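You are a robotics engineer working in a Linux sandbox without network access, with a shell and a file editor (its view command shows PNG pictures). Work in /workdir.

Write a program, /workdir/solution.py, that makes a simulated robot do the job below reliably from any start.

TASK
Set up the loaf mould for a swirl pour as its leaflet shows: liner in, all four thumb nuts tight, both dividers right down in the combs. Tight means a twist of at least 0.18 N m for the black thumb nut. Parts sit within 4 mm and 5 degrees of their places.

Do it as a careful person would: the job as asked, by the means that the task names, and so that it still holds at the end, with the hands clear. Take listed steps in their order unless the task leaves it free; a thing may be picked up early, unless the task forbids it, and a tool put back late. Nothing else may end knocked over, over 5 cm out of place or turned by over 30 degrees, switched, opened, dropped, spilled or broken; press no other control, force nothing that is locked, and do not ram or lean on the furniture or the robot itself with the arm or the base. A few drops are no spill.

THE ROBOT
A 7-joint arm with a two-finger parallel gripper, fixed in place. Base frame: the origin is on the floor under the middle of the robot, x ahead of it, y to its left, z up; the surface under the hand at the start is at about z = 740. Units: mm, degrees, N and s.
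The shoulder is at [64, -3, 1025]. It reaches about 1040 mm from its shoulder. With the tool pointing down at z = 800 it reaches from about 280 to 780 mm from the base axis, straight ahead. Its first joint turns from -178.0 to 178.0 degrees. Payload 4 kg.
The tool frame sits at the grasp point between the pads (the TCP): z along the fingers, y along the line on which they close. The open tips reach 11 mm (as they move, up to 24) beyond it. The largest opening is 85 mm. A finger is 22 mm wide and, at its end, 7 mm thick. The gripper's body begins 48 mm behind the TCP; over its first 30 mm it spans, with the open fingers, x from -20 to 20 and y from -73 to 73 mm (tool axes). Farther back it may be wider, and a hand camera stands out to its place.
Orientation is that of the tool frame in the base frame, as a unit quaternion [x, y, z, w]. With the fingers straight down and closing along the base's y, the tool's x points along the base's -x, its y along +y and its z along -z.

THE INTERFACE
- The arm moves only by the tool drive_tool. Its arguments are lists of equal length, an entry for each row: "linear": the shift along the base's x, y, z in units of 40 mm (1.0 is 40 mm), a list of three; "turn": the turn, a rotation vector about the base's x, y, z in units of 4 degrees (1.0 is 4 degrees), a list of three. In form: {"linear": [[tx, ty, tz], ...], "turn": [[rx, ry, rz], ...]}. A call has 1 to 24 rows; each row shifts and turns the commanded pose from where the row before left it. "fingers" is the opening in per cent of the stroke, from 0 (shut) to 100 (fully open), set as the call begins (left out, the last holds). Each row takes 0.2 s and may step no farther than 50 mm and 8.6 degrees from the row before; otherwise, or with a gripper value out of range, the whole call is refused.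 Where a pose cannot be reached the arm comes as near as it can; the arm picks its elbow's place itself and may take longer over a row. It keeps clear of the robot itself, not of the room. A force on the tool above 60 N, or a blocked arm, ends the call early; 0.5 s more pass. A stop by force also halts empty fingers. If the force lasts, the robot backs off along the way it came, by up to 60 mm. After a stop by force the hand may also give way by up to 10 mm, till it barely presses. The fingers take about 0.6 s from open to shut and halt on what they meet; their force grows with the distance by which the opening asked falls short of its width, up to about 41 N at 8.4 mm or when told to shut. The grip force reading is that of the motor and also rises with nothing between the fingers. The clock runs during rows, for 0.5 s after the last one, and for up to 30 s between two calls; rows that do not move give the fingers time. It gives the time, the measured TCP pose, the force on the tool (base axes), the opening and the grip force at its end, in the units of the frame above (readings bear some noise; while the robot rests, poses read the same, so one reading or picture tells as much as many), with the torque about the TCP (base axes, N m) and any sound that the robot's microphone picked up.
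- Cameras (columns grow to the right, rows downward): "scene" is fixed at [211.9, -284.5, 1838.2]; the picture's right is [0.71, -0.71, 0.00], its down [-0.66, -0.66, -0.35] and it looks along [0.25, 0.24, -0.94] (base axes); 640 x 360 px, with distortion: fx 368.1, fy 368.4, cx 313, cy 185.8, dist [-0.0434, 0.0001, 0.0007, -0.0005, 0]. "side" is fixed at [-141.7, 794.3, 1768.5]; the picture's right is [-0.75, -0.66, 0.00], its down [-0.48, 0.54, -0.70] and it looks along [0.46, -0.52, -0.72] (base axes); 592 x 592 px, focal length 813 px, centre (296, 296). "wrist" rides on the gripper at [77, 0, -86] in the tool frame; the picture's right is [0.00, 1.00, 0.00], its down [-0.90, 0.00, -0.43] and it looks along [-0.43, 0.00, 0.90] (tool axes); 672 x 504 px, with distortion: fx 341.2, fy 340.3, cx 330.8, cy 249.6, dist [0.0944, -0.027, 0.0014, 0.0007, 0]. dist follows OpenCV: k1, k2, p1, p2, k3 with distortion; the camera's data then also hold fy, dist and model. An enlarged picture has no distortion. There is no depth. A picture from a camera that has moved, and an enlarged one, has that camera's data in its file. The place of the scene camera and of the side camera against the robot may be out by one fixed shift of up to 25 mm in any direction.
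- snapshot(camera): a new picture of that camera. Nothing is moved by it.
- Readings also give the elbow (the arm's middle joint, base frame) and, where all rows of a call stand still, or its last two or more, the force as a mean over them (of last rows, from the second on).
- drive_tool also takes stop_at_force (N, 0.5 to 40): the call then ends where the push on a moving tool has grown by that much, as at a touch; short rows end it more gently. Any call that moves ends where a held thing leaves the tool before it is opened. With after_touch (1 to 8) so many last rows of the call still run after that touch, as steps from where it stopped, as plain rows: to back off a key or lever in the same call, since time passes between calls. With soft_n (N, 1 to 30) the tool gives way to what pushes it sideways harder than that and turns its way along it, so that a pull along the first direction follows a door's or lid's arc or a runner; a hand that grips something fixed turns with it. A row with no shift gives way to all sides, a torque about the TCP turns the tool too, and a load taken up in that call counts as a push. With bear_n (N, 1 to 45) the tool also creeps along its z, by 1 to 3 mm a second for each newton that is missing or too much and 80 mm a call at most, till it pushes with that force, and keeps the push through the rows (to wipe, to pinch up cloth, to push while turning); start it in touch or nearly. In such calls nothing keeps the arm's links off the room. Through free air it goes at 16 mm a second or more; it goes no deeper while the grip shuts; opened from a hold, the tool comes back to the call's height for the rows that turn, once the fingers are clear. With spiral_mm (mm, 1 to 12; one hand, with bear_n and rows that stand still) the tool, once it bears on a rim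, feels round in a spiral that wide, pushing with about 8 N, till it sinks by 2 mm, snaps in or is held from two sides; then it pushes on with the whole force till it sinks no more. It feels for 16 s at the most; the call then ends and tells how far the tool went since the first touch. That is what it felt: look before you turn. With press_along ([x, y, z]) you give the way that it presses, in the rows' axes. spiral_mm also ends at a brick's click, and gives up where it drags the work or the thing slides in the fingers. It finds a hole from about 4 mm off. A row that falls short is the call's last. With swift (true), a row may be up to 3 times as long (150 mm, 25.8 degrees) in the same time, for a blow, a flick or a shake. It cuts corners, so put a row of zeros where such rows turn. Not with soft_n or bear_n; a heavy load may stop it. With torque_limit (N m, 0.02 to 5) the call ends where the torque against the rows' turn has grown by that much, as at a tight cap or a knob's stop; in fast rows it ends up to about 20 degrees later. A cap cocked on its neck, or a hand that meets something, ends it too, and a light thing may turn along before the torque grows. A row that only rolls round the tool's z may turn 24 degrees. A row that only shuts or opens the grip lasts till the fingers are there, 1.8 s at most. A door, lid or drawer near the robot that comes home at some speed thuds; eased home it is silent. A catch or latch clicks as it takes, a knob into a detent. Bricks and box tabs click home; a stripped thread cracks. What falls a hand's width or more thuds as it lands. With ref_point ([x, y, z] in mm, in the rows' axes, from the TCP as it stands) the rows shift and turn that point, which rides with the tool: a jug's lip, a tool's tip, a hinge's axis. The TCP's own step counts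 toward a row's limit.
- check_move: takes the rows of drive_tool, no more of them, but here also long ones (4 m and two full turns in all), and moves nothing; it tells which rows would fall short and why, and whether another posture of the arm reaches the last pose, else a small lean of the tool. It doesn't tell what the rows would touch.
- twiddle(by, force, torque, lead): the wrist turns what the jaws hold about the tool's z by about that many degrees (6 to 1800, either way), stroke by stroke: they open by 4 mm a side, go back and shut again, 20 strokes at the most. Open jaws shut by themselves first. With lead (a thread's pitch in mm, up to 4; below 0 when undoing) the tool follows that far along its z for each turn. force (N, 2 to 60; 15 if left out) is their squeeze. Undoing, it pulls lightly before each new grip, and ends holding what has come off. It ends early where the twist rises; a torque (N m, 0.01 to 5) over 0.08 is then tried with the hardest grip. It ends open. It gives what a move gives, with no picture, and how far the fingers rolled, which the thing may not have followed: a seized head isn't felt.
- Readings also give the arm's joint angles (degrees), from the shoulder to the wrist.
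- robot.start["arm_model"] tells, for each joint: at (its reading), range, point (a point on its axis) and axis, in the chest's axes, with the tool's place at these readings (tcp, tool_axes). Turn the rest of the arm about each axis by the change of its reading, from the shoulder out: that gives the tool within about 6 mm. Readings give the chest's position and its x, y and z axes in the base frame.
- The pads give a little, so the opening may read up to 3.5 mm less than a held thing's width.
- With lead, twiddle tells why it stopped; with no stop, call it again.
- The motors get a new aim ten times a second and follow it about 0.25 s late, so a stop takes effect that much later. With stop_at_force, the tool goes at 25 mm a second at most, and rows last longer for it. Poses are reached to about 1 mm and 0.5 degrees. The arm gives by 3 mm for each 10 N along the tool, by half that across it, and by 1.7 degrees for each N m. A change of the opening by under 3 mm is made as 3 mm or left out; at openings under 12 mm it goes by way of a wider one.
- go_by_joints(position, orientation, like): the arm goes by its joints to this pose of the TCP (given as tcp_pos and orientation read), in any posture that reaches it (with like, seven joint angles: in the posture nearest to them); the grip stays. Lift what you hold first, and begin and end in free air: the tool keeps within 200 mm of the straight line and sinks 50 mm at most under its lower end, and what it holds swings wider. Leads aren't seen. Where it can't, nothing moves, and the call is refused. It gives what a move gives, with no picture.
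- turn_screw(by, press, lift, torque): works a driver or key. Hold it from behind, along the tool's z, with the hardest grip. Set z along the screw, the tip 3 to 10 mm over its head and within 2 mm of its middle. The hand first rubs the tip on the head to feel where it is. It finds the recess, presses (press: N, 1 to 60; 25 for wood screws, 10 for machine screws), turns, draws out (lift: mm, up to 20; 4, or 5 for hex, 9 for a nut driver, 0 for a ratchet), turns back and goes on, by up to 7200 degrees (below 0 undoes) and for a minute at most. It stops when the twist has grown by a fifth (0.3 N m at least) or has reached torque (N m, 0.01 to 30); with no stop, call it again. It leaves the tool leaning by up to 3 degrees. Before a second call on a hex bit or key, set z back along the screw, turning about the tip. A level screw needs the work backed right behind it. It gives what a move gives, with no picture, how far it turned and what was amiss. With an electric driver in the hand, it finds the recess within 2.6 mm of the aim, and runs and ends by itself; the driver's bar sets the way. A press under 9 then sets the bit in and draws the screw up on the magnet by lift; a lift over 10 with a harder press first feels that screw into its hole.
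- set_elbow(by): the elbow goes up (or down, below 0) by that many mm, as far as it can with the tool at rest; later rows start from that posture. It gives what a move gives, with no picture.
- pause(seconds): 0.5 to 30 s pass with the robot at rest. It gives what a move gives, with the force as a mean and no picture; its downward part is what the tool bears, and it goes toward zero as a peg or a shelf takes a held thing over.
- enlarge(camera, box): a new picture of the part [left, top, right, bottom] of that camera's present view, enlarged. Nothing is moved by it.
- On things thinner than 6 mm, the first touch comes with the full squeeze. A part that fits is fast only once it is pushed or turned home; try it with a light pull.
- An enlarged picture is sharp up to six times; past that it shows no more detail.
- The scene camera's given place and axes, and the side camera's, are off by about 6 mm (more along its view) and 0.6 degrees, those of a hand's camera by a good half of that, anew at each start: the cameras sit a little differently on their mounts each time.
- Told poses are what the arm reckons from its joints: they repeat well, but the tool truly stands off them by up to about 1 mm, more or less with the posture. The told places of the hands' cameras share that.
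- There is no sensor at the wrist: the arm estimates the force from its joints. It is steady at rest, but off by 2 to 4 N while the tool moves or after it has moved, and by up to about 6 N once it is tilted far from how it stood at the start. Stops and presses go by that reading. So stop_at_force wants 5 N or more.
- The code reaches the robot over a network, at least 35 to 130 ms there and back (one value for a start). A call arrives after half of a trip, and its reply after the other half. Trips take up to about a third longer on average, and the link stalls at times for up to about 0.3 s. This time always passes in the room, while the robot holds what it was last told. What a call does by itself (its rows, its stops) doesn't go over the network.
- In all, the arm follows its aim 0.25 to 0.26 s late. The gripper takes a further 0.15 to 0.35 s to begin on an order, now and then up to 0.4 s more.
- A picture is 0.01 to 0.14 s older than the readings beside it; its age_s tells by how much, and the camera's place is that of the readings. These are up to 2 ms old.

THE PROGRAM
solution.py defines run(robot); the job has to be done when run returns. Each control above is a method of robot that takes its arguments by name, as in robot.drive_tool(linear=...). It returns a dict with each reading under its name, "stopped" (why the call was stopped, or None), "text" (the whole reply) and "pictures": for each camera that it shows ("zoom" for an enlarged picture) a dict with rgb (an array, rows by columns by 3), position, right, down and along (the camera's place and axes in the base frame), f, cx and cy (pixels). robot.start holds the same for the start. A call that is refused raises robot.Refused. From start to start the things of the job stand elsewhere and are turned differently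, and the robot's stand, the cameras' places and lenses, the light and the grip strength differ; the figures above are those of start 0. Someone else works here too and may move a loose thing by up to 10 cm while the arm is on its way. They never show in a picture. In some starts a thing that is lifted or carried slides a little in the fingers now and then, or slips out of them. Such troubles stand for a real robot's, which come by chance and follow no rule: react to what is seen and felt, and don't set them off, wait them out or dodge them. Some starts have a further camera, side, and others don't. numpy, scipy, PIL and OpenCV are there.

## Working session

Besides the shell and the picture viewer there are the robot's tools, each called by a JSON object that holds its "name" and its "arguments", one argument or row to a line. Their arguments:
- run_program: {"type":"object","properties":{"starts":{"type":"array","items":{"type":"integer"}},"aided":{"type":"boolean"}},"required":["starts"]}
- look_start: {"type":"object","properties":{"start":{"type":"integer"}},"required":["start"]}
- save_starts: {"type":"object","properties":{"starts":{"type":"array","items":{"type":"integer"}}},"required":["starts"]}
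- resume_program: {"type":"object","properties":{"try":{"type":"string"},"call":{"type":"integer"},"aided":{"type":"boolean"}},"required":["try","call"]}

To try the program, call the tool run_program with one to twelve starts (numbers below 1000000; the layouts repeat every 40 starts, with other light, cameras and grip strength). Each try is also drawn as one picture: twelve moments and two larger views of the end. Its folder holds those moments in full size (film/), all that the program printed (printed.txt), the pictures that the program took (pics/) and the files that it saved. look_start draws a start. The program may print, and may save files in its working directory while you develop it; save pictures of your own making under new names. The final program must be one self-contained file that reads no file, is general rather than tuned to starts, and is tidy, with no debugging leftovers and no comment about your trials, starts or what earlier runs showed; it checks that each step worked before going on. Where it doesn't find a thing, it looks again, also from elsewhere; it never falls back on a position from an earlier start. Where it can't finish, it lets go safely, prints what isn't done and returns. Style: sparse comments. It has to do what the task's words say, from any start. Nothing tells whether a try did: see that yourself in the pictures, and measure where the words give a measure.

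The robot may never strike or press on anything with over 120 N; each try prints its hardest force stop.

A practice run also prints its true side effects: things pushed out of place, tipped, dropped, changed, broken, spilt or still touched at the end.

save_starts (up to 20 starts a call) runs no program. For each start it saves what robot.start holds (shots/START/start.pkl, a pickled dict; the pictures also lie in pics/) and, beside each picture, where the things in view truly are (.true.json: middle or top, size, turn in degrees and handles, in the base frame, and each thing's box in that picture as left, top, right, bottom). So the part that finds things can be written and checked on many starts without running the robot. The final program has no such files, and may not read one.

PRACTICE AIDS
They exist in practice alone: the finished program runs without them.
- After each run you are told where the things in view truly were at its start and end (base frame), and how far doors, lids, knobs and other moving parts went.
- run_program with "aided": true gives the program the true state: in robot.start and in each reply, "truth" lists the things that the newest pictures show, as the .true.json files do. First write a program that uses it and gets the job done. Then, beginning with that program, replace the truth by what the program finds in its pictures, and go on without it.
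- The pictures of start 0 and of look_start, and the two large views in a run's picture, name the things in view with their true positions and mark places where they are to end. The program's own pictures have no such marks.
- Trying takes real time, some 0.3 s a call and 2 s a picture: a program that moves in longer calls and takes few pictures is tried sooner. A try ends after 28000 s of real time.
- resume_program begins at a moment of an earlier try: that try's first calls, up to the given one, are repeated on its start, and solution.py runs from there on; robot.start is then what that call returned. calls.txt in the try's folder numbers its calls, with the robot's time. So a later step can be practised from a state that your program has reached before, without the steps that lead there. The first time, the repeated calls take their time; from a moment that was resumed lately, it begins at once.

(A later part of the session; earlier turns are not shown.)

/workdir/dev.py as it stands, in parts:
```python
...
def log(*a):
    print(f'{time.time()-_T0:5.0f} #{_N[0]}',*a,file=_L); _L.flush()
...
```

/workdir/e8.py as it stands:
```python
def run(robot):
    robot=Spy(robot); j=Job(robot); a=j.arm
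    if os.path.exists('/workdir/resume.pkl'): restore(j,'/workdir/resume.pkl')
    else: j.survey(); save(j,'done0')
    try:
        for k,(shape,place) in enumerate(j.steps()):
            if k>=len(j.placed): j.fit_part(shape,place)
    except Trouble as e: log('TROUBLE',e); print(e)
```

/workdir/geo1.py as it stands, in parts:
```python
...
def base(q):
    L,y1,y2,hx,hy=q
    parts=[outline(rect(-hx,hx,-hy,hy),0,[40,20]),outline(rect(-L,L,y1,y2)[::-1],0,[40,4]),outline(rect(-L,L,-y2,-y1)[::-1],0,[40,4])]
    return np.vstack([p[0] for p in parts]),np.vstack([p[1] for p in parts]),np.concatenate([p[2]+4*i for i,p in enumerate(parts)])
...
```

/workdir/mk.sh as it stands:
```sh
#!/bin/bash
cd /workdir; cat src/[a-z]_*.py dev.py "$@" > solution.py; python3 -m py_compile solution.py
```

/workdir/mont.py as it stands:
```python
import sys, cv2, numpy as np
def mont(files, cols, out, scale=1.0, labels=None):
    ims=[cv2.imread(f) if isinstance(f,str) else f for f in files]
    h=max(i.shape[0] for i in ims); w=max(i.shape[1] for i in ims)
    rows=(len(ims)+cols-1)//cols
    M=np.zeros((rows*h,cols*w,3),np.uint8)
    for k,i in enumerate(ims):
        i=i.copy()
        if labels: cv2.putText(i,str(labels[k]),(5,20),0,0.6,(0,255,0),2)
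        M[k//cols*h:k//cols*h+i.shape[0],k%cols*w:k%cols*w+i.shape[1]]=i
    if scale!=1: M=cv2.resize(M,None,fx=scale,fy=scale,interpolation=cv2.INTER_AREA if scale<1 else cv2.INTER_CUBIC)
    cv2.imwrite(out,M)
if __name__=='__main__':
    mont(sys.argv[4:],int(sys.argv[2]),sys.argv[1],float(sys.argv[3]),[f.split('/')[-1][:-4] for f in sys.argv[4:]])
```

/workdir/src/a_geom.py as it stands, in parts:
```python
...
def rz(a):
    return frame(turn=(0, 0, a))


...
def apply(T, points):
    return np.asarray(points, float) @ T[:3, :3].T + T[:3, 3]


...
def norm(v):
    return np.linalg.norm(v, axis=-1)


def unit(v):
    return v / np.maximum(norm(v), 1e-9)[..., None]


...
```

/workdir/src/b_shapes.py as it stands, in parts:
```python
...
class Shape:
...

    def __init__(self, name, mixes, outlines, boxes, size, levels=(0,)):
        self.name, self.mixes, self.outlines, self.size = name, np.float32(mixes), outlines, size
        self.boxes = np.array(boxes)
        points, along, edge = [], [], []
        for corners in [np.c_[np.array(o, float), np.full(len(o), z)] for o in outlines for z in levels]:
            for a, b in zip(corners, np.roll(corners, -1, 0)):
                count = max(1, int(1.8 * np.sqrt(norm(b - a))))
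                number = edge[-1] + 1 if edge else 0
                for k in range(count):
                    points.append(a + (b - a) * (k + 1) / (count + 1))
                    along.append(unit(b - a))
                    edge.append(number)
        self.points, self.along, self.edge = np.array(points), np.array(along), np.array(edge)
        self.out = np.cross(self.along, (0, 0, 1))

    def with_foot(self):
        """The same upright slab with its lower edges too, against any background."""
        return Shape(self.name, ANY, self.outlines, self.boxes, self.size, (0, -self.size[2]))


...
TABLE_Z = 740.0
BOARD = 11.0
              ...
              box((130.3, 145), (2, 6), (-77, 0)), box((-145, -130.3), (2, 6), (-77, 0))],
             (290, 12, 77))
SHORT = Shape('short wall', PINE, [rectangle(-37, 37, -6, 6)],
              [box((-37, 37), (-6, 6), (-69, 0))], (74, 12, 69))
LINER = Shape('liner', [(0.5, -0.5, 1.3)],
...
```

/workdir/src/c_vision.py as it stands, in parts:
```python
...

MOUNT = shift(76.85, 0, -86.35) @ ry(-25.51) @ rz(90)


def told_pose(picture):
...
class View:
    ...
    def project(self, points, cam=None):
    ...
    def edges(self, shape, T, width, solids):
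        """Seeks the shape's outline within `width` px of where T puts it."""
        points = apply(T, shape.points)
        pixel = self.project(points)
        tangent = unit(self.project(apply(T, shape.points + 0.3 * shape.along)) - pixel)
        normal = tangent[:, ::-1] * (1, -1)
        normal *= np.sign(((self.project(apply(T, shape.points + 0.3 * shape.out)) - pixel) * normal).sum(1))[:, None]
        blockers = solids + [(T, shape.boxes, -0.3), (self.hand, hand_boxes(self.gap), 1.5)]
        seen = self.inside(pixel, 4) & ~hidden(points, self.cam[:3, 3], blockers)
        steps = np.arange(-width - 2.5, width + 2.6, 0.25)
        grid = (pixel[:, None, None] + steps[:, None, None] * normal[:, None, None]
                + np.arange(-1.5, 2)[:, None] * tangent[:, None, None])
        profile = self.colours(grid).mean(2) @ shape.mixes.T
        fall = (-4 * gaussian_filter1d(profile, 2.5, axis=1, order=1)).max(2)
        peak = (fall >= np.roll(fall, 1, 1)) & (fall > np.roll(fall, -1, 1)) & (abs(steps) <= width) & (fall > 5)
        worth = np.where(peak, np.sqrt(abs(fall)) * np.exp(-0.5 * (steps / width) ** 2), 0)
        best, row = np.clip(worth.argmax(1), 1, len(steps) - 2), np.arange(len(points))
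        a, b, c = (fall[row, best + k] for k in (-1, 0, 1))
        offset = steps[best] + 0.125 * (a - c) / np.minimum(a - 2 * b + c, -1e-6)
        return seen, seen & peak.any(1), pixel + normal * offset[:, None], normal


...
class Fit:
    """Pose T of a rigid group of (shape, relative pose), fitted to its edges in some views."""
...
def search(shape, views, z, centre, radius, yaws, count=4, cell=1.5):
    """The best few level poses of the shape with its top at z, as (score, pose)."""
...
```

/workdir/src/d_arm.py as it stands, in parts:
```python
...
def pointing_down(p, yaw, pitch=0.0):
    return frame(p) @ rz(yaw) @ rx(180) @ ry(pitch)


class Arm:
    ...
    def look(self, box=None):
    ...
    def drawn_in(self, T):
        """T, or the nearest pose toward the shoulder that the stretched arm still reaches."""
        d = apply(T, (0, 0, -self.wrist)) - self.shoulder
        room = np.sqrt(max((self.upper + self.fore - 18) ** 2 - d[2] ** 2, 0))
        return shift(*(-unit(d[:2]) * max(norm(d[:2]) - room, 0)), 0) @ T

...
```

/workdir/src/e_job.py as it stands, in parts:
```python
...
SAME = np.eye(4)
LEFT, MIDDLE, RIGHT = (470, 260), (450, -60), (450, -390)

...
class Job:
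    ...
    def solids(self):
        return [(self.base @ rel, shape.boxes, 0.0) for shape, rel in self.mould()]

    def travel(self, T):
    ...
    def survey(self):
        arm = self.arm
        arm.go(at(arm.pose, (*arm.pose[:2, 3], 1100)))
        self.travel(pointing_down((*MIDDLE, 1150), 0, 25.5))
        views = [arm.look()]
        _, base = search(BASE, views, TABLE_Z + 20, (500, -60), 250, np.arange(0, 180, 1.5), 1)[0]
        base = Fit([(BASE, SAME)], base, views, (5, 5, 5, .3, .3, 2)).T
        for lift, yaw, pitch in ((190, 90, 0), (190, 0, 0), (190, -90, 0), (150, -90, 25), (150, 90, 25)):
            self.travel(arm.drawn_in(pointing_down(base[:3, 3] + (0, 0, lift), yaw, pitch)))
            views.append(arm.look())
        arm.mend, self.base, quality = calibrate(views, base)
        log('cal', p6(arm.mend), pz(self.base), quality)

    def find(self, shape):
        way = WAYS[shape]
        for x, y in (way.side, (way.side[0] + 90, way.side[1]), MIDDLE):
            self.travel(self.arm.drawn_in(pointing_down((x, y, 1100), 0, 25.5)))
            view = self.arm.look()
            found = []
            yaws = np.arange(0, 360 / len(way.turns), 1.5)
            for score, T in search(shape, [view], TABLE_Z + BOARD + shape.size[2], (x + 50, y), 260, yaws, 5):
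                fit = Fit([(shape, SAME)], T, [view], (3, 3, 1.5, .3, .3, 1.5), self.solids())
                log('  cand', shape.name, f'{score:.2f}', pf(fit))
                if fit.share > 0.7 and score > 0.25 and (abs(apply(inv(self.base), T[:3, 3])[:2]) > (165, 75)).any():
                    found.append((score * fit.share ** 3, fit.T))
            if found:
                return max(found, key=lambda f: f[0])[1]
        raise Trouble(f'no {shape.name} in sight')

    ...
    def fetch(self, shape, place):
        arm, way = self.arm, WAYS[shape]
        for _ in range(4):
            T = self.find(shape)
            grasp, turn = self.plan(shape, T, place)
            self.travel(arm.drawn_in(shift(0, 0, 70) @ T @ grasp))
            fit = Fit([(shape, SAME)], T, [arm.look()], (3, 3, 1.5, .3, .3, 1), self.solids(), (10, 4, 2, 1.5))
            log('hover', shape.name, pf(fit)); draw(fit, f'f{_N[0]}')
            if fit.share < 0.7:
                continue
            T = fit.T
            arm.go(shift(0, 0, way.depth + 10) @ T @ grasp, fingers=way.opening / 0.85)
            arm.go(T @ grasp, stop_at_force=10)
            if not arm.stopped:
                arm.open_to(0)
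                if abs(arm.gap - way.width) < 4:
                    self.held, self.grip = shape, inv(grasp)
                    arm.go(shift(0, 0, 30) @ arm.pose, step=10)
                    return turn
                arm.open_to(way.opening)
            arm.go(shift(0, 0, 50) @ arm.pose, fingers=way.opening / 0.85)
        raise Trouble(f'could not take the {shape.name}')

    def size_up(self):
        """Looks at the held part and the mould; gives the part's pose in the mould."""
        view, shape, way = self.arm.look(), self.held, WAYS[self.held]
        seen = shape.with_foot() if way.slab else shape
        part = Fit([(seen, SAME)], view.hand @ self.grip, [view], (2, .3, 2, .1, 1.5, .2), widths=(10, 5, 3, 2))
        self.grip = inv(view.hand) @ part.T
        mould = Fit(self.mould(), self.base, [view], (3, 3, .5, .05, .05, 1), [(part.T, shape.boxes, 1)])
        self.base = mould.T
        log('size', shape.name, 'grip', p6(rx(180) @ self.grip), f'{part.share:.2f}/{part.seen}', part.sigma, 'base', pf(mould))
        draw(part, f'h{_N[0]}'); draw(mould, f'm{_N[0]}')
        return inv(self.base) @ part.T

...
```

```bash
cd /workdir && cat > lg.sh <<'E'
#!/bin/bash
# lg.sh run [pattern-to-drop]
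f=$(ls -d /workdir/runs/$1*/ | head -1)log.txt
grep -v "${2:-   \. }" $f | sed 's/^ *[0-9]* //; s/ sg\[[^]]*\]//' | cut -c1-${3:-230}
E
chmod +x lg.sh; ./lg.sh 011
```

```text
#21 cal [-0.45  0.09 -3.1 ][ 0.19 -0.29 -0.3 ] [476.05 -32.19 759.45 y84.67 t0.10] 0.9967637540453075
#21 SAVE done0 21
#24   cand long wall 0.50 [418.94 328.88 827.79 y0.72 t0.01] sh1.00/65
#24   cand long wall 0.42 [636.06 221.09 827.77 y95.99 t0.04] sh0.51/105
#24   cand long wall 0.39 [418.32 378.69 828.18 y0.64 t0.01] sh1.00/58
#24   cand long wall 0.38 [462.23 49.79 828.02 y84.67 t0.01] sh0.34/105
#24   cand long wall 0.36 [529.05 44.80 827.93 y84.61 t0.01] sh0.37/99
#28 hover long wall [419.19 329.17 827.06 y0.77 t0.11] sh0.92/74
#32 SAVE held0 32
#35 size long wall grip [-46.01   0.03  -4.83][-0.    0.01  0.08] 0.81/37 [0.07 0.18 0.78 0.1  0.12 0.09] base [476.32 -32.56 759.99 y84.67 t0.09] sh1.00/83
#38 size long wall grip [-46.02  -0.02  -4.35][-0.   -0.01  0.09] 1.00/37 [0.07 0.17 0.65 0.1  0.12 0.08] base [476.34 -32.84 759.95 y84.69 t0.09] sh1.00/77
#38 REL [ 0.54 -0.17 14.41][-0.28  0.15 -0.39]
#40 height -0.9850409017686985
#45 placed long wall [-0.1  -0.47 -0.4 ][-0.   -0.1   0.08] [515.84 -36.44 828.46 y84.73 t0.12] sh1.00/82
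#45 SAVE done1 45
#48   cand long wall 0.43 [635.73 223.92 827.87 y96.00 t0.03] sh0.53/105
#48   cand long wall 0.40 [418.11 378.98 828.15 y0.69 t0.02] sh1.00/60
#48   cand long wall 0.38 [462.19 50.12 827.97 y84.66 t0.00] sh0.38/105
#48   cand long wall 0.34 [518.73 46.45 828.11 y-95.41 t0.01] sh0.50/60
#48   cand long wall 0.34 [542.25 49.32 828.07 y-95.33 t0.01] sh0.34/103
#52 hover long wall [418.53 379.23 828.05 y0.76 t0.22] sh0.95/74
#56 SAVE held1 56
#59 size long wall grip [-45.29  -0.07  -4.45][-0.    0.05  0.14] 0.87/38 [0.09 0.16 0.7  0.1  0.17 0.08] base [476.05 -31.72 759.94 y84.74 t0.07] sh0.76/93
#62 size long wall grip [-45.29  -0.18  -4.45][-0.    0.06  0.19] 0.92/38 [0.1  0.16 0.69 0.1  0.14 0.08] base [475.95 -31.40 759.73 y84.79 t0.06] sh0.77/79
#62 REL [ 0.02 -0.04 13.99][ 0.12  0.13 -0.1 ]
#64 height -0.136471922674005
#69 placed long wall [-0.21 -0.03  0.81][ 0.   -0.12  0.02] [436.97 -27.74 829.18 y-95.28 t0.18] sh1.00/78
#69 SAVE done2 69
#72   cand short wall 0.80 [486.07 186.98 819.17 y0.48 t0.01] sh1.00/42
#72   cand short wall 0.59 [479.36 376.96 820.46 y0.50 t0.04] sh0.79/42
#72   cand short wall 0.58 [518.63 37.58 819.97 y85.04 t0.00] sh0.89/19
#72   cand short wall 0.56 [650.24 110.86 819.87 y96.48 t0.03] sh0.71/42
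#72   cand short wall 0.55 [434.01 376.20 820.32 y1.10 t0.03] sh0.71/42
#76 hover short wall [484.23 186.89 817.52 y1.15 t0.03] sh0.83/42
#80 SAVE held2 80
#83 size short wall grip [-0.2  -0.01 -3.17][ 0.   -0.66  0.03] 0.96/28 [0.16 0.11 0.23 0.1  0.14 0.19] base [476.09 -31.95 759.72 y84.51 t0.15] sh0.66/208
#86 size short wall grip [-0.1  -0.03 -3.  ][-0.   -0.74  0.02] 0.86/28 [0.2  0.11 0.29 0.1  0.2  0.19] base [476.22 -32.14 759.79 y84.57 t0.21] sh0.70/184
#86 REL [ 0.35  0.03 75.74][ 0.13 -0.17 -0.07]
#88 height -0.6544286727598347
#93 placed short wall [-0.67 -0.04 -1.86][ 0.   -0.32  0.26] [464.10 -155.05 826.94 y-5.36 t0.59] sh1.00/42
#93 SAVE done3 93
#96   cand short wall 0.59 [479.30 377.21 820.31 y0.40 t0.03] sh0.71/42
#96   cand short wall 0.57 [518.65 39.46 819.74 y84.94 t0.00] sh0.84/19
#96   cand short wall 0.55 [463.41 242.45 819.96 y0.97 t0.00] sh0.48/42
#96   cand short wall 0.55 [650.26 111.23 819.74 y96.68 t0.04] sh0.74/42
#96   cand short wall 0.54 [396.73 241.62 820.05 y0.70 t0.00] sh0.48/42
#100 hover short wall [654.18 111.66 819.80 y96.20 t0.04] sh0.24/42
#104   cand short wall 0.58 [518.62 39.87 820.02 y84.60 t0.03] sh0.89/19
#104   cand short wall 0.58 [479.34 376.82 820.25 y179.82 t0.02] sh0.64/42
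#104   cand short wall 0.57 [463.67 242.54 819.96 y0.88 t0.00] sh0.50/42
#104   cand short wall 0.55 [396.62 241.61 820.08 y0.45 t0.00] sh0.45/42
#104   cand short wall 0.55 [650.20 111.37 819.65 y96.43 t0.03] sh0.74/42
#108 hover short wall [654.02 111.75 819.72 y95.74 t0.03] sh0.29/42
#112   cand short wall 0.58 [479.05 376.69 820.39 y0.20 t0.03] sh0.69/42
#112   cand short wall 0.58 [527.09 68.99 819.99 y84.64 t0.00] sh0.88/17
#112   cand short wall 0.57 [650.06 111.37 819.89 y96.56 t0.03] sh0.74/42
#112   cand short wall 0.55 [463.57 234.60 820.01 y0.59 t0.00] sh0.50/42
#112   cand short wall 0.55 [396.94 236.55 820.00 y-1.25 t0.00] sh0.31/42
#116 hover short wall [653.72 111.77 819.95 y96.03 t0.03] sh0.29/42
#120   cand short wall 0.57 [478.98 376.75 820.44 y-0.04 t0.03] sh0.74/42
#120   cand short wall 0.55 [463.58 241.07 819.86 y3.82 t0.00] sh0.38/42
#120   cand short wall 0.54 [524.54 38.95 820.02 y84.89 t0.00] sh1.00/15
#120   cand short wall 0.54 [653.43 135.56 820.77 y96.27 t0.06] sh0.83/42
#120   cand short wall 0.52 [396.88 241.56 820.05 y0.88 t0.00] sh0.45/42
#124 hover short wall [653.15 135.53 820.77 y95.92 t0.06] sh0.33/42
#124 TROUBLE could not take the short wall
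```

```bash
cd /workdir/runs/011_start0; python3 ../../mont.py ../../v/m1.png 2 0.6 f76_0.jpg m62_0.jpg m86_0.jpg p93_0.jpg
```

```text
(no output)
```

View /workdir/v/m1.png

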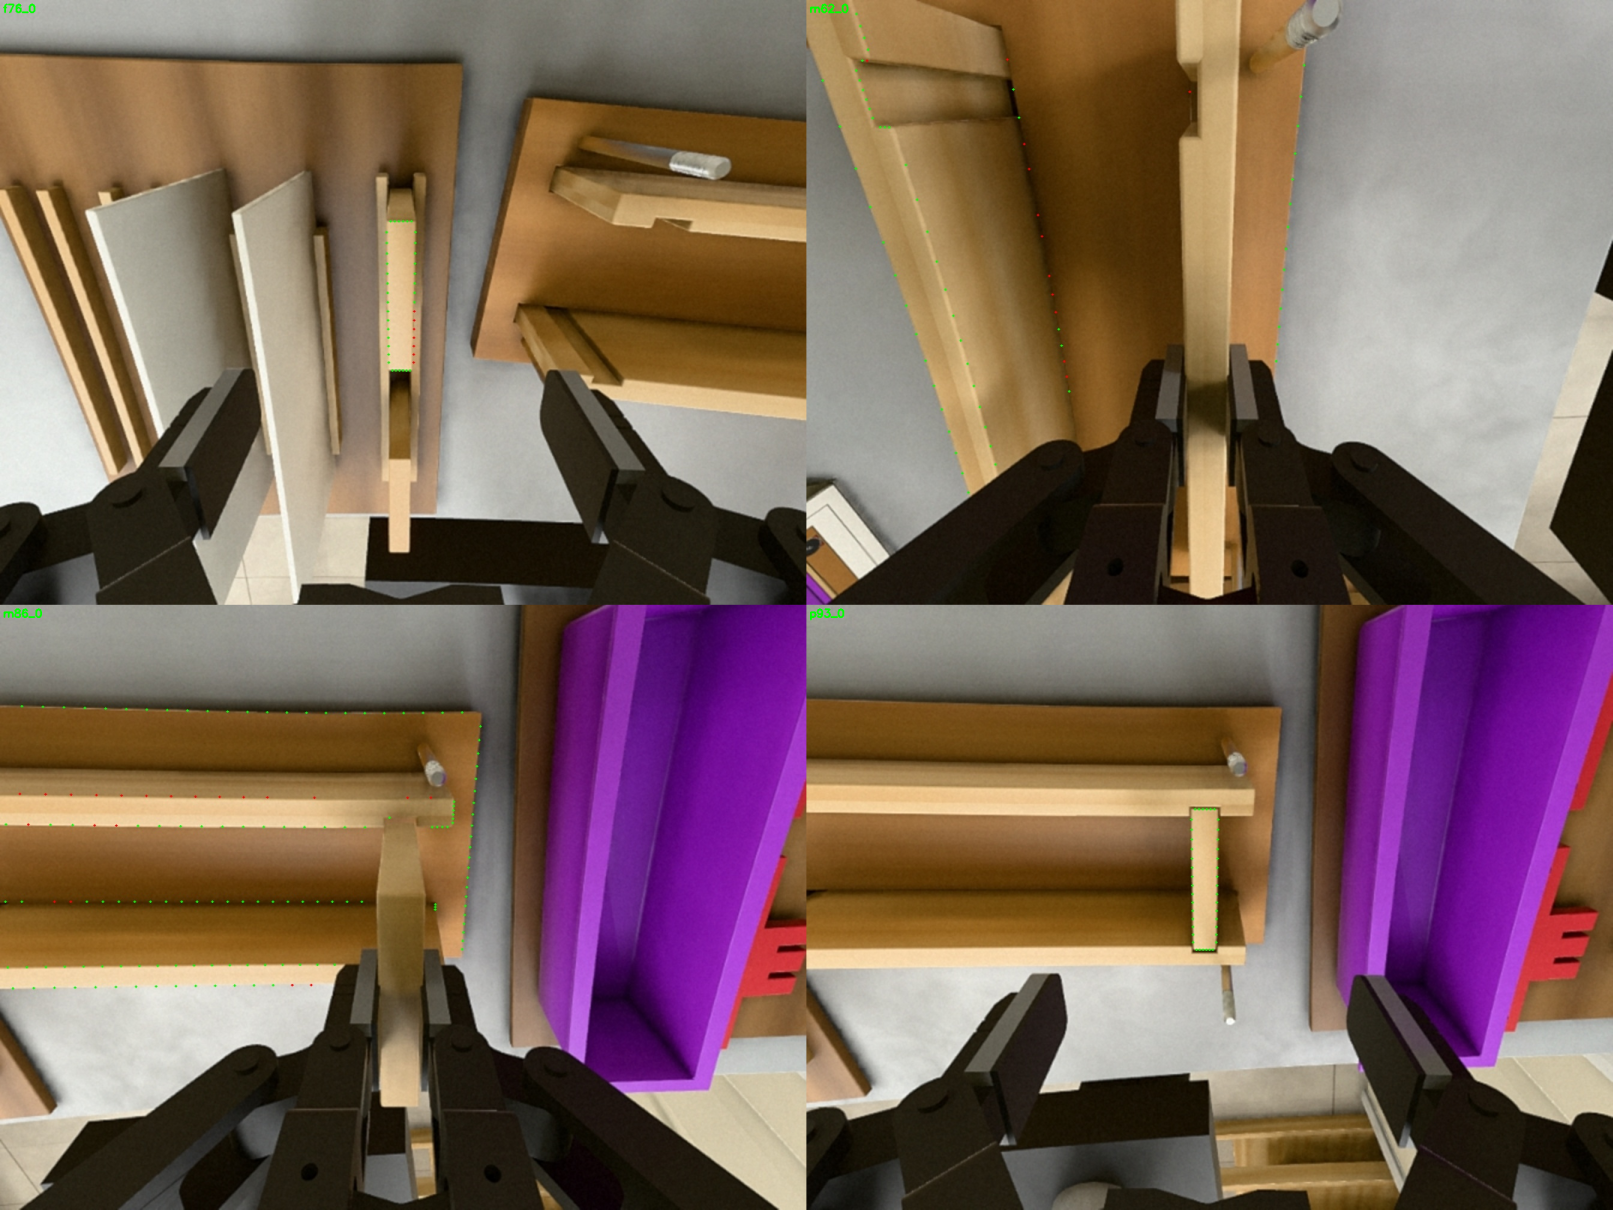

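```bash
cd /workdir && python3 - <<'E'
s=open('/workdir/src/e_job.py').read()
s=s.replace('''        for lift, yaw, pitch in ((190, 90, 0), (190, 0, 0), (190, -90, 0), (150, -90, 25), (150, 90, 25)):
            self.travel(arm.drawn_in(pointing_down(base[:3, 3] + (0, 0, lift), yaw, pitch)))
''','''        for y, z, yaw, pitch in ((70, 190, 90, 0), (0, 150, 90, 30), (110, 200, 0, 0), (-110, 200, 0, 0),
                                 (0, 150, -90, 30), (-70, 190, -90, 0)):
            self.travel(arm.drawn_in(pointing_down(base[:3, 3] + (0, y, z), yaw, pitch)))
''')
a=s.index("        for x, y in (way.side,"); b=s.index("                log('  cand'")
s=s[:a]+'''        for y in (way.side, MIDDLE):
            views = self.overlook(y)
            found = []
            yaws = np.arange(0, 360 / len(way.turns), 1.5)
            for score, T in search(shape, views, TABLE_Z + BOARD + shape.size[2], (520, y), 290, yaws, 5):
                fit = Fit([(shape, SAME)], T, views, (3, 3, .7, .3, .3, 1.5), self.solids())
'''+s[b:]
s=s.replace('''    def find(self''','''    def overlook(self, y):
        views = []
        for x, aside in ((390, -30), (550, 30)):
            self.travel(self.arm.drawn_in(pointing_down((x, y + aside, 1090), 0, 22)))
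            views.append(self.arm.look())
        return views

    def find(self''')
s=s.replace("LEFT, MIDDLE, RIGHT = (470, 260), (450, -60), (450, -390)","LEFT, MIDDLE, RIGHT = 260, -60, -390").replace("(*MIDDLE, 1150)","(440, MIDDLE, 1150)")
s=s.replace("[arm.look()], (3, 3, 1.5, .3, .3, 1)","[arm.look()], (3, 3, .3, .2, .2, 1)").replace("(2, .3, 2, .1, 1.5, .2)","(2, .3, 2, .1, 1.5, .3)")
open('/workdir/src/e_job.py','w').write(s)
E
./mk.sh e8.py; cp runs/011_start0/st_done3.pkl resume.pkl
```

```text
(no output)
```

{"name": "resume_program", "arguments": {
  "try": "011_start0",
  "call": 93,
  "aided": true
}}

```text
start 0: the program ran to its end; ended at 207 s after 43 calls; force stops 0; side effects: none; picture: runs/012_start0/film.png
truly, at the start (base frame, mm): grooved mould base middle [476.0, -32.0, 798.0], turned -95.0 degrees; purple mould liner middle [452.0, -275.0, 787.0], turned -90.0 degrees; long mould wall middle [419.0, 380.0, 789.0], turned 1.0 degrees; short mould wall middle [356.0, 186.0, 785.0], turned -89.0 degrees; red comb clamp middle [369.0, -373.0, 758.0], turned -90.0 degrees; swirl divider middle [420.0, 284.0, 801.0], turned 1.0 degrees; long mould wall middle [419.0, 330.0, 789.0], turned 1.0 degrees; short mould wall middle [486.0, 188.0, 785.0], turned -89.0 degrees; red comb clamp middle [535.0, -373.0, 758.0], turned -90.0 degrees; swirl divider middle [420.0, 239.0, 801.0], turned 1.0 degrees; black thumb nut middle [364.0, -438.0, 758.0], turned -76.0 degrees; black thumb nut middle [417.0, -447.0, 758.0], turned 0.0 degrees; black thumb nut middle [499.0, -483.0, 752.0], turned 162.0 degrees; black thumb nut middle [558.0, -487.0, 750.0], turned -63.0 degrees; slotted parts board middle [420.0, 282.0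, 753.0], turned -89.0 degrees
truly, at the end (base frame, mm): grooved mould base middle [476.0, -32.0, 798.0], turned -95.0 degrees; purple mould liner middle [452.0, -275.0, 787.0], turned -90.0 degrees; long mould wall middle [437.0, -28.0, 790.0], turned -95.0 degrees; short mould wall middle [356.0, 186.0, 785.0], turned -89.0 degrees; red comb clamp middle [369.0, -373.0, 758.0], turned -90.0 degrees; swirl divider middle [420.0, 284.0, 801.0], turned 1.0 degrees; long mould wall middle [516.0, -36.0, 790.0], turned 85.0 degrees; short mould wall middle [465.0, -155.0, 794.0], turned -95.0 degrees; red comb clamp middle [535.0, -373.0, 758.0], turned -90.0 degrees; swirl divider middle [420.0, 239.0, 801.0], turned 1.0 degrees; black thumb nut middle [364.0, -438.0, 758.0], turned -76.0 degrees; black thumb nut middle [417.0, -447.0, 758.0], turned 0.0 degrees; black thumb nut middle [499.0, -483.0, 752.0], turned 162.0 degrees; black thumb nut middle [558.0, -487.0, 750.0], turned -63.0 degrees; slotted parts board middle [420.0, 282.0, 753.0], turned -89.0 degrees; loaf mould leaflet middle [749.0, 263.0, 873.0], turned -84.0 degrees
could not take the short wall
```

```bash
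cd /workdir; ./lg.sh 012
```

```text
#99   cand short wall 0.81 [356.09 185.54 819.65 y0.81 t0.07] sh1.00/42
#99   cand short wall 0.68 [808.71 452.80 820.02 y75.30 t0.04] sh0.74/35
#99   cand short wall 0.58 [666.16 143.08 820.02 y96.40 t0.01] sh0.63/52
#99   cand short wall 0.56 [421.88 113.88 820.00 y84.83 t0.00] sh0.56/39
#99   cand short wall 0.55 [443.89 76.98 820.05 y84.57 t0.02] sh1.00/19
#103 hover short wall [354.90 185.42 819.56 y0.82 t0.09] sh0.60/42
#110   cand short wall 0.81 [355.80 185.61 819.66 y0.73 t0.07] sh1.00/42
#110   cand short wall 0.69 [808.21 452.01 820.03 y74.96 t0.04] sh0.78/37
#110   cand short wall 0.56 [665.73 143.05 820.02 y96.43 t0.01] sh0.62/58
#110   cand short wall 0.56 [421.50 113.91 820.06 y84.77 t0.01] sh0.62/40
#110   cand short wall 0.54 [395.01 371.58 820.00 y0.88 t0.01] sh0.62/50
#114 hover short wall [354.96 185.45 819.58 y0.86 t0.08] sh0.62/42
#121   cand short wall 0.80 [355.83 185.48 819.67 y0.76 t0.07] sh1.00/42
#121   cand short wall 0.69 [809.11 454.81 820.08 y75.29 t0.04] sh0.77/35
#121   cand short wall 0.58 [665.84 143.07 820.01 y96.53 t0.01] sh0.63/54
#121   cand short wall 0.56 [421.68 113.85 820.02 y84.88 t0.00] sh0.62/39
#121   cand short wall 0.56 [393.51 371.49 819.97 y0.79 t0.01] sh0.62/50
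#125 hover short wall [355.05 185.51 819.60 y0.87 t0.09] sh0.48/42
#132   cand short wall 0.81 [356.05 185.40 819.70 y0.77 t0.06] sh1.00/42
#132   cand short wall 0.70 [809.13 455.02 820.09 y75.24 t0.05] sh0.76/37
#132   cand short wall 0.58 [666.11 142.99 820.06 y96.46 t0.01] sh0.64/55
#132   cand short wall 0.57 [421.87 113.89 820.01 y84.79 t0.00] sh0.62/39
#132   cand short wall 0.55 [399.51 371.50 819.95 y0.95 t0.01] sh0.62/52
#136 hover short wall [354.87 186.04 819.63 y0.64 t0.07] sh0.67/42
#136 TROUBLE could not take the short wall
```

```bash
cd /workdir && python3 - <<'E'
s=open('/workdir/src/c_vision.py').read()
s=s.replace('''        normal *= np.sign(((self.project(apply(T, shape.points + 0.3 * shape.out)) - pixel) * normal).sum(1))[:, None]
''','''        per_mm = ((self.project(apply(T, shape.points + 0.3 * shape.out)) - pixel) * normal).sum(1) / 0.3
        normal *= (np.sign(per_mm) * np.hypot(1, ROUNDING * per_mm))[:, None]
''').replace("pixel + normal * offset[:, None], normal\n","pixel + normal * offset[:, None], unit(normal) / norm(normal)[:, None]\n")
s=s.replace("@ rz(90)\n","@ rz(90)\nROUNDING = 0.5\n").replace("np.sign(per_mm)","np.where(per_mm < 0, -1, 1)")
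open('/workdir/src/c_vision.py','w').write(s)
E
./mk.sh e8.py
```

```text
(no output)
```

{"name": "resume_program", "arguments": {
  "try": "011_start0",
  "call": 93,
  "aided": true
}}

```text
start 0: the program ran to its end; ended at 207 s after 43 calls; force stops 0; side effects: none; picture: runs/013_start0/film.png
truly, at the start (base frame, mm): grooved mould base middle [476.0, -32.0, 798.0], turned -95.0 degrees; purple mould liner middle [452.0, -275.0, 787.0], turned -90.0 degrees; long mould wall middle [419.0, 380.0, 789.0], turned 1.0 degrees; short mould wall middle [356.0, 186.0, 785.0], turned -89.0 degrees; red comb clamp middle [369.0, -373.0, 758.0], turned -90.0 degrees; swirl divider middle [420.0, 284.0, 801.0], turned 1.0 degrees; long mould wall middle [419.0, 330.0, 789.0], turned 1.0 degrees; short mould wall middle [486.0, 188.0, 785.0], turned -89.0 degrees; red comb clamp middle [535.0, -373.0, 758.0], turned -90.0 degrees; swirl divider middle [420.0, 239.0, 801.0], turned 1.0 degrees; black thumb nut middle [364.0, -438.0, 758.0], turned -76.0 degrees; black thumb nut middle [417.0, -447.0, 758.0], turned 0.0 degrees; black thumb nut middle [499.0, -483.0, 752.0], turned 162.0 degrees; black thumb nut middle [558.0, -487.0, 750.0], turned -63.0 degrees; slotted parts board middle [420.0, 282.0, 753.0], turned -89.0 degrees
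truly, at the end (base frame, mm): grooved mould base middle [476.0, -32.0, 798.0], turned -95.0 degrees; purple mould liner middle [452.0, -275.0, 787.0], turned -90.0 degrees; long mould wall middle [437.0, -28.0, 790.0], turned -95.0 degrees; short mould wall middle [356.0, 186.0, 785.0], turned -89.0 degrees; red comb clamp middle [369.0, -373.0, 758.0], turned -90.0 degrees; swirl divider middle [420.0, 284.0, 801.0], turned 1.0 degrees; long mould wall middle [516.0, -36.0, 790.0], turned 85.0 degrees; short mould wall middle [465.0, -155.0, 794.0], turned -95.0 degrees; red comb clamp middle [535.0, -373.0, 758.0], turned -90.0 degrees; swirl divider middle [420.0, 239.0, 801.0], turned 1.0 degrees; black thumb nut middle [364.0, -438.0, 758.0], turned -76.0 degrees; black thumb nut middle [417.0, -447.0, 758.0], turned 0.0 degrees; black thumb nut middle [499.0, -483.0, 752.0], turned 162.0 degrees; black thumb nut middle [558.0, -487.0, 750.0], turned -63.0 degrees; slotted parts board middle [420.0, 282.0, 753.0], turned -89.0 degrees; loaf mould leaflet middle [749.0, 263.0, 873.0], turned -84.0 degrees
could not take the short wall
```

```bash
cd /workdir; ./lg.sh 013 '   \. \|cand.*sh0.[0-6]'
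```

```text
#99   cand short wall 0.71 [809.28 456.20 820.12 y75.18 t0.04] sh0.81/37
#99   cand short wall 0.70 [356.19 185.81 819.75 y0.90 t0.06] sh1.00/42
#103 hover short wall [354.99 186.13 819.73 y0.81 t0.08] sh0.69/42
#110   cand short wall 0.73 [808.83 452.53 820.06 y74.89 t0.04] sh0.74/39
#110   cand short wall 0.71 [355.93 185.60 819.73 y0.67 t0.06] sh1.00/42
#114 hover short wall [354.99 185.97 819.64 y0.32 t0.09] sh0.62/42
#121   cand short wall 0.68 [356.06 185.39 819.77 y0.81 t0.06] sh1.00/42
#121   cand short wall 0.68 [808.27 452.41 820.00 y75.20 t0.04] sh0.81/36
#125 hover short wall [355.00 185.79 819.70 y0.60 t0.08] sh0.60/42
#132   cand short wall 0.69 [808.47 452.17 820.00 y75.24 t0.04] sh0.81/36
#132   cand short wall 0.67 [356.10 185.40 819.81 y0.69 t0.05] sh1.00/42
#136 hover short wall [355.05 185.86 819.76 y0.65 t0.06] sh0.67/42
#136 TROUBLE could not take the short wall
```

```bash
cd /workdir/runs/013_start0; python3 - <<'E'
import cv2,glob,sys
sys.path.append('/workdir')
from mont import mont
fs=sorted(glob.glob('f1*_0.jpg'))[:3]
mont([cv2.resize(cv2.imread(f)[300:680,580:760],None,fx=2.2,fy=2.2,interpolation=cv2.INTER_CUBIC) for f in fs],3,'/workdir/v/m1.png')
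E
```

```text
(no output)
```

View /workdir/v/m1.png

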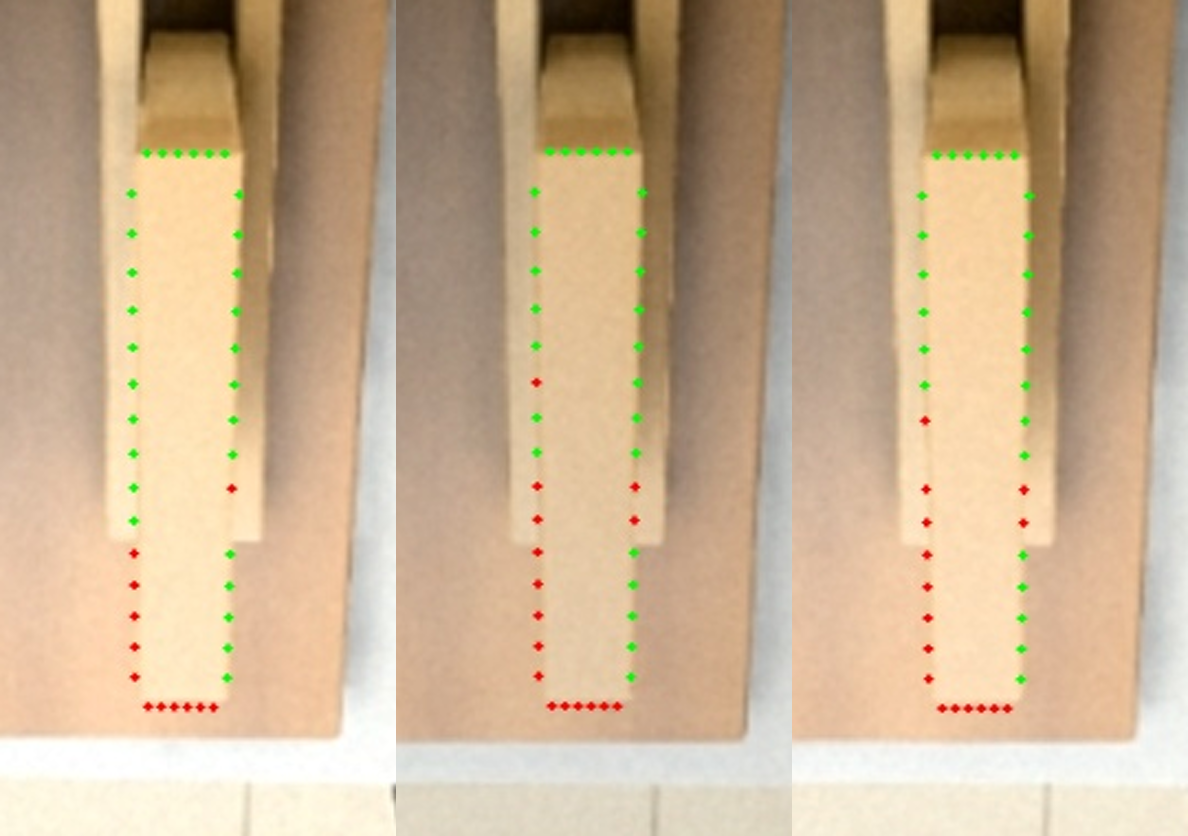

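```bash
cd /workdir && python3 - <<'E'
s=open('/workdir/src/b_shapes.py').read()
s=s.replace("size, levels=(0,)):","size, bevel=0.0, levels=(0,)):").replace("        self.boxes = np.array(boxes)\n","        self.boxes, self.bevel = np.array(boxes), bevel\n")
s=s.replace("        self.out = np.cross(self.along, (0, 0, 1))\n","        self.out = np.cross(self.along, (0, 0, 1))\n        self.points -= bevel * (self.out + np.where(self.points[:, 2:] < 0, (0, 0, -1), (0, 0, 1)))\n")
s=s.replace("self.size, (0, -self.size[2]))","self.size, self.bevel, (0, -self.size[2]))").replace("(290, 12, 77))","(290, 12, 77), 0.2)").replace("(74, 12, 69))","(74, 12, 69), 0.3)")
open('/workdir/src/b_shapes.py','w').write(s)
s=open('/workdir/src/c_vision.py').read()
s=s.replace("(T, shape.boxes, -0.3)","(T, shape.boxes, -0.3 - shape.bevel)")
open('/workdir/src/c_vision.py','w').write(s)
s=open('/workdir/src/e_job.py').read()
s=s.replace("if fit.share < 0.7:","if fit.share < 0.5:")
open('/workdir/src/e_job.py','w').write(s)
E
./mk.sh e8.py
```

```text
(no output)
```

{"name": "resume_program", "arguments": {
  "try": "011_start0",
  "call": 93,
  "aided": true
}}

```text
start 0: the program ran to its end; ended at 316 s after 60 calls; force stops 0; side effects: lm end0 is still touched; picture: runs/014_start0/film.png
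truly, at the start (base frame, mm): grooved mould base middle [476.0, -32.0, 798.0], turned -95.0 degrees; purple mould liner middle [452.0, -275.0, 787.0], turned -90.0 degrees; long mould wall middle [419.0, 380.0, 789.0], turned 1.0 degrees; short mould wall middle [356.0, 186.0, 785.0], turned -89.0 degrees; red comb clamp middle [369.0, -373.0, 758.0], turned -90.0 degrees; swirl divider middle [420.0, 284.0, 801.0], turned 1.0 degrees; long mould wall middle [419.0, 330.0, 789.0], turned 1.0 degrees; short mould wall middle [486.0, 188.0, 785.0], turned -89.0 degrees; red comb clamp middle [535.0, -373.0, 758.0], turned -90.0 degrees; swirl divider middle [420.0, 239.0, 801.0], turned 1.0 degrees; black thumb nut middle [364.0, -438.0, 758.0], turned -76.0 degrees; black thumb nut middle [417.0, -447.0, 758.0], turned 0.0 degrees; black thumb nut middle [499.0, -483.0, 752.0], turned 162.0 degrees; black thumb nut middle [558.0, -487.0, 750.0], turned -63.0 degrees; slotted parts board middle [420.0, 282.0, 753.0], turned -89.0 degrees
truly, at the end (base frame, mm): grooved mould base middle [475.0, -33.0, 798.0], turned -95.0 degrees; purple mould liner middle [452.0, -275.0, 787.0], turned -90.0 degrees; long mould wall middle [431.0, -30.0, 791.0], turned -95.0 degrees; short mould wall middle [488.0, 89.0, 878.0], turned -95.0 degrees; red comb clamp middle [369.0, -373.0, 758.0], turned -90.0 degrees; swirl divider middle [420.0, 284.0, 801.0], turned 1.0 degrees; long mould wall middle [524.0, -38.0, 798.0], turned 85.0 degrees; short mould wall middle [471.0, -156.0, 794.0], turned -92.0 degrees; red comb clamp middle [535.0, -373.0, 758.0], turned -90.0 degrees; swirl divider middle [420.0, 239.0, 801.0], turned 1.0 degrees; black thumb nut middle [364.0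, -438.0, 758.0], turned -76.0 degrees; black thumb nut middle [417.0, -447.0, 758.0], turned 0.0 degrees; black thumb nut middle [499.0, -483.0, 752.0], turned 162.0 degrees; black thumb nut middle [558.0, -487.0, 750.0], turned -63.0 degrees; slotted parts board middle [420.0, 282.0, 753.0], turned -89.0 degrees; loaf mould leaflet middle [749.0, 263.0, 873.0], turned -84.0 degrees
the short wall does not go in
```

```bash
cd /workdir; ./lg.sh 014 '   \. \|cand.*sh0.[0-6]'
```

```text
#99   cand short wall 0.64 [355.85 185.50 820.09 y0.69 t0.01] sh1.00/42
#103 hover short wall [355.27 185.68 819.92 y0.90 t0.09] sh0.88/42
#107 SAVE held3 107
#110 size short wall grip [-0.7  -0.03 -4.68][ 0.   -0.47 -0.  ] 0.89/28 [0.26 0.18 0.36 0.1  0.25 0.28] base [476.44 -32.42 759.27 y84.83 t0.34] sh0.76/204
#113 size short wall grip [ 0.47 -0.03 -1.62][ 0.   -0.05 -0.  ] 0.89/28 [0.26 0.17 0.38 0.1  0.24 0.28] base [476.56 -32.14 759.33 y84.81 t0.40] sh0.71/184
#113 REL [ 1.63  0.56 78.57][-0.06  0.62 -0.16]
#115 height 3.6812293525395745
#116 height 3.573939538818223
#119 size short wall grip [ 0.6  -0.02 -2.02][0.   0.32 0.02] 0.89/28 [0.26 0.17 0.37 0.1  0.25 0.28] base [476.96 -31.00 759.38 y84.77 t0.45] sh0.75/186
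#122 size short wall grip [2.12 0.01 1.57][0.01 1.09 0.05] 0.93/28 [0.25 0.17 0.36 0.1  0.23 0.27] base [476.65 -30.90 758.97 y84.76 t0.49] sh0.74/183
#122 REL [ 1.43  0.14 78.84][-0.2   0.97  0.2 ]
#124 height 7.288917870364216
#125 height 6.3701177367835555
#128 size short wall grip [ 2.01 -0.02  1.  ][0.01 1.78 0.05] 0.86/28 [0.29 0.17 0.44 0.1  0.3  0.28] base [476.14 -32.46 758.80 y84.87 t0.51] sh0.65/191
#131 size short wall grip [ 1.02 -0.08  0.78][0.   5.44 0.01] 1.00/22 [0.63 0.18 1.6  0.1  0.3  0.28] base [476.24 -32.65 758.72 y84.86 t0.51] sh0.61/184
#131 REL [-0.67 -0.41 75.24][-0.11  3.81 -0.28]
#133 height 8.491824505903082
#134 height 6.250712225725238
#137 size short wall grip [ 2.4  -0.01  0.65][0.01 3.71 0.02] 0.82/28 [0.26 0.17 0.6  0.1  0.23 0.28] base [475.98 -32.65 758.95 y84.92 t0.53] sh0.51/195
#140 size short wall grip [ 2.4  -0.    0.74][0.01 3.6  0.02] 0.75/28 [0.54 0.17 1.57 0.1  0.29 0.28] base [475.88 -32.28 758.52 y84.87 t0.52] sh0.54/179
#140 REL [ 0.37 -0.56 75.87][-0.04 -0.39  0.21]
#142 height 6.340315513208466
#143 height 5.8278665033098065
#146 size short wall grip [ 2.66  0.02 -0.7 ][0.01 1.09 0.02] 0.93/28 [0.22 0.17 0.33 0.1  0.22 0.27] base [475.31 -33.57 758.68 y85.12 t0.52] sh0.58/180
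#149 size short wall grip [2.99 0.01 2.16][0.01 4.39 0.04] 0.96/28 [0.24 0.17 0.35 0.1  0.22 0.28] base [475.40 -33.50 758.99 y85.19 t0.52] sh0.48/186
#149 REL [ 0.36  0.42 77.85][-0.26  3.32 -0.09]
#151 height 71.20234757977533
#152 height 10.425458971802612
#153 TROUBLE the short wall does not go in
```

```bash
cd /workdir; grep -A14 "SAVE held3" runs/014_start0/log.txt | grep "   \. " | cut -c7-220; cd runs/014_start0; python3 - <<'E'
import cv2,glob,sys
sys.path.append('/workdir')
from mont import mont
fs=['h110_0.jpg','h113_0.jpg','h119_0.jpg','h122_0.jpg']
mont([cv2.resize(cv2.imread(f)[300:880,560:780],None,fx=1.7,fy=1.7,interpolation=cv2.INTER_CUBIC) for f in fs],4,'/workdir/v/m1.png')
E
```

```text
#108    . drive 9 [131.48 -94.71  82.19] {} t 177.6 p 487.2 91.4 936.7 F -1.2 0.6 0.3 M -0.13 -0.3 -0.11 g 12.0 40.6 j 15 23 5 99 -2 58 -16
#111    . drive 2 [  0.42   0.15 -28.  ] {} t 179.9 p 487.6 92.2 907.9 F -1.2 -0.6 -1.9 M -0.1 -0.3 -0.08 g 12.0 41.4 j 15 26 4 100 -2 54 -15
#114    . drive 1 [-1.65 -0.41 -5.58] {} t 182.1 p 485.6 91.6 902.8 F -1.3 0.2 -0.8 M 0.07 -0.26 -0.08 g 12.0 40.8 j 15 26 4 102 -2 52 -15
#115    . drive 19 [  0.85   0.18 -75.08] {'stop_at_force': 8} t 186.7 p 486.3 91.3 833.4 F -1.3 2.2 1.1 M -0.34 -0.1 -0.05 g 12.0 41.2 j 15 33 4 106 -3 41 -14 stopped in row 19: the force on the tool changed by as
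#116    . drive 3 [0. 0. 0.] {'bear_n': 12, 'spiral_mm': 3} t 203.9 p 488.2 92.8 833.3 F -3.9 -8.0 7.5 M -0.34 -0.36 -0.08 g 12.0 40.7 j 16 33 4 106 -2 41 -15 the tool went since the first touch: [1.6, 1.5, -0.2]
#117    . drive 6 [ 0.    0.   85.43] {} t 205.7 p 488.4 98.2 914.5 F -1.2 1.0 -0.5 M -0.29 -0.2 0.05 g 12.0 41.1 j 15 25 4 100 -2 55 -15
#120    . drive 1 [-2.28 -5.3  -9.44] {} t 208.0 p 486.0 93.2 905.2 F -1.2 0.0 -1.1 M 0.03 -0.34 0.1 g 12.0 40.9 j 16 26 4 102 -2 52 -16
```

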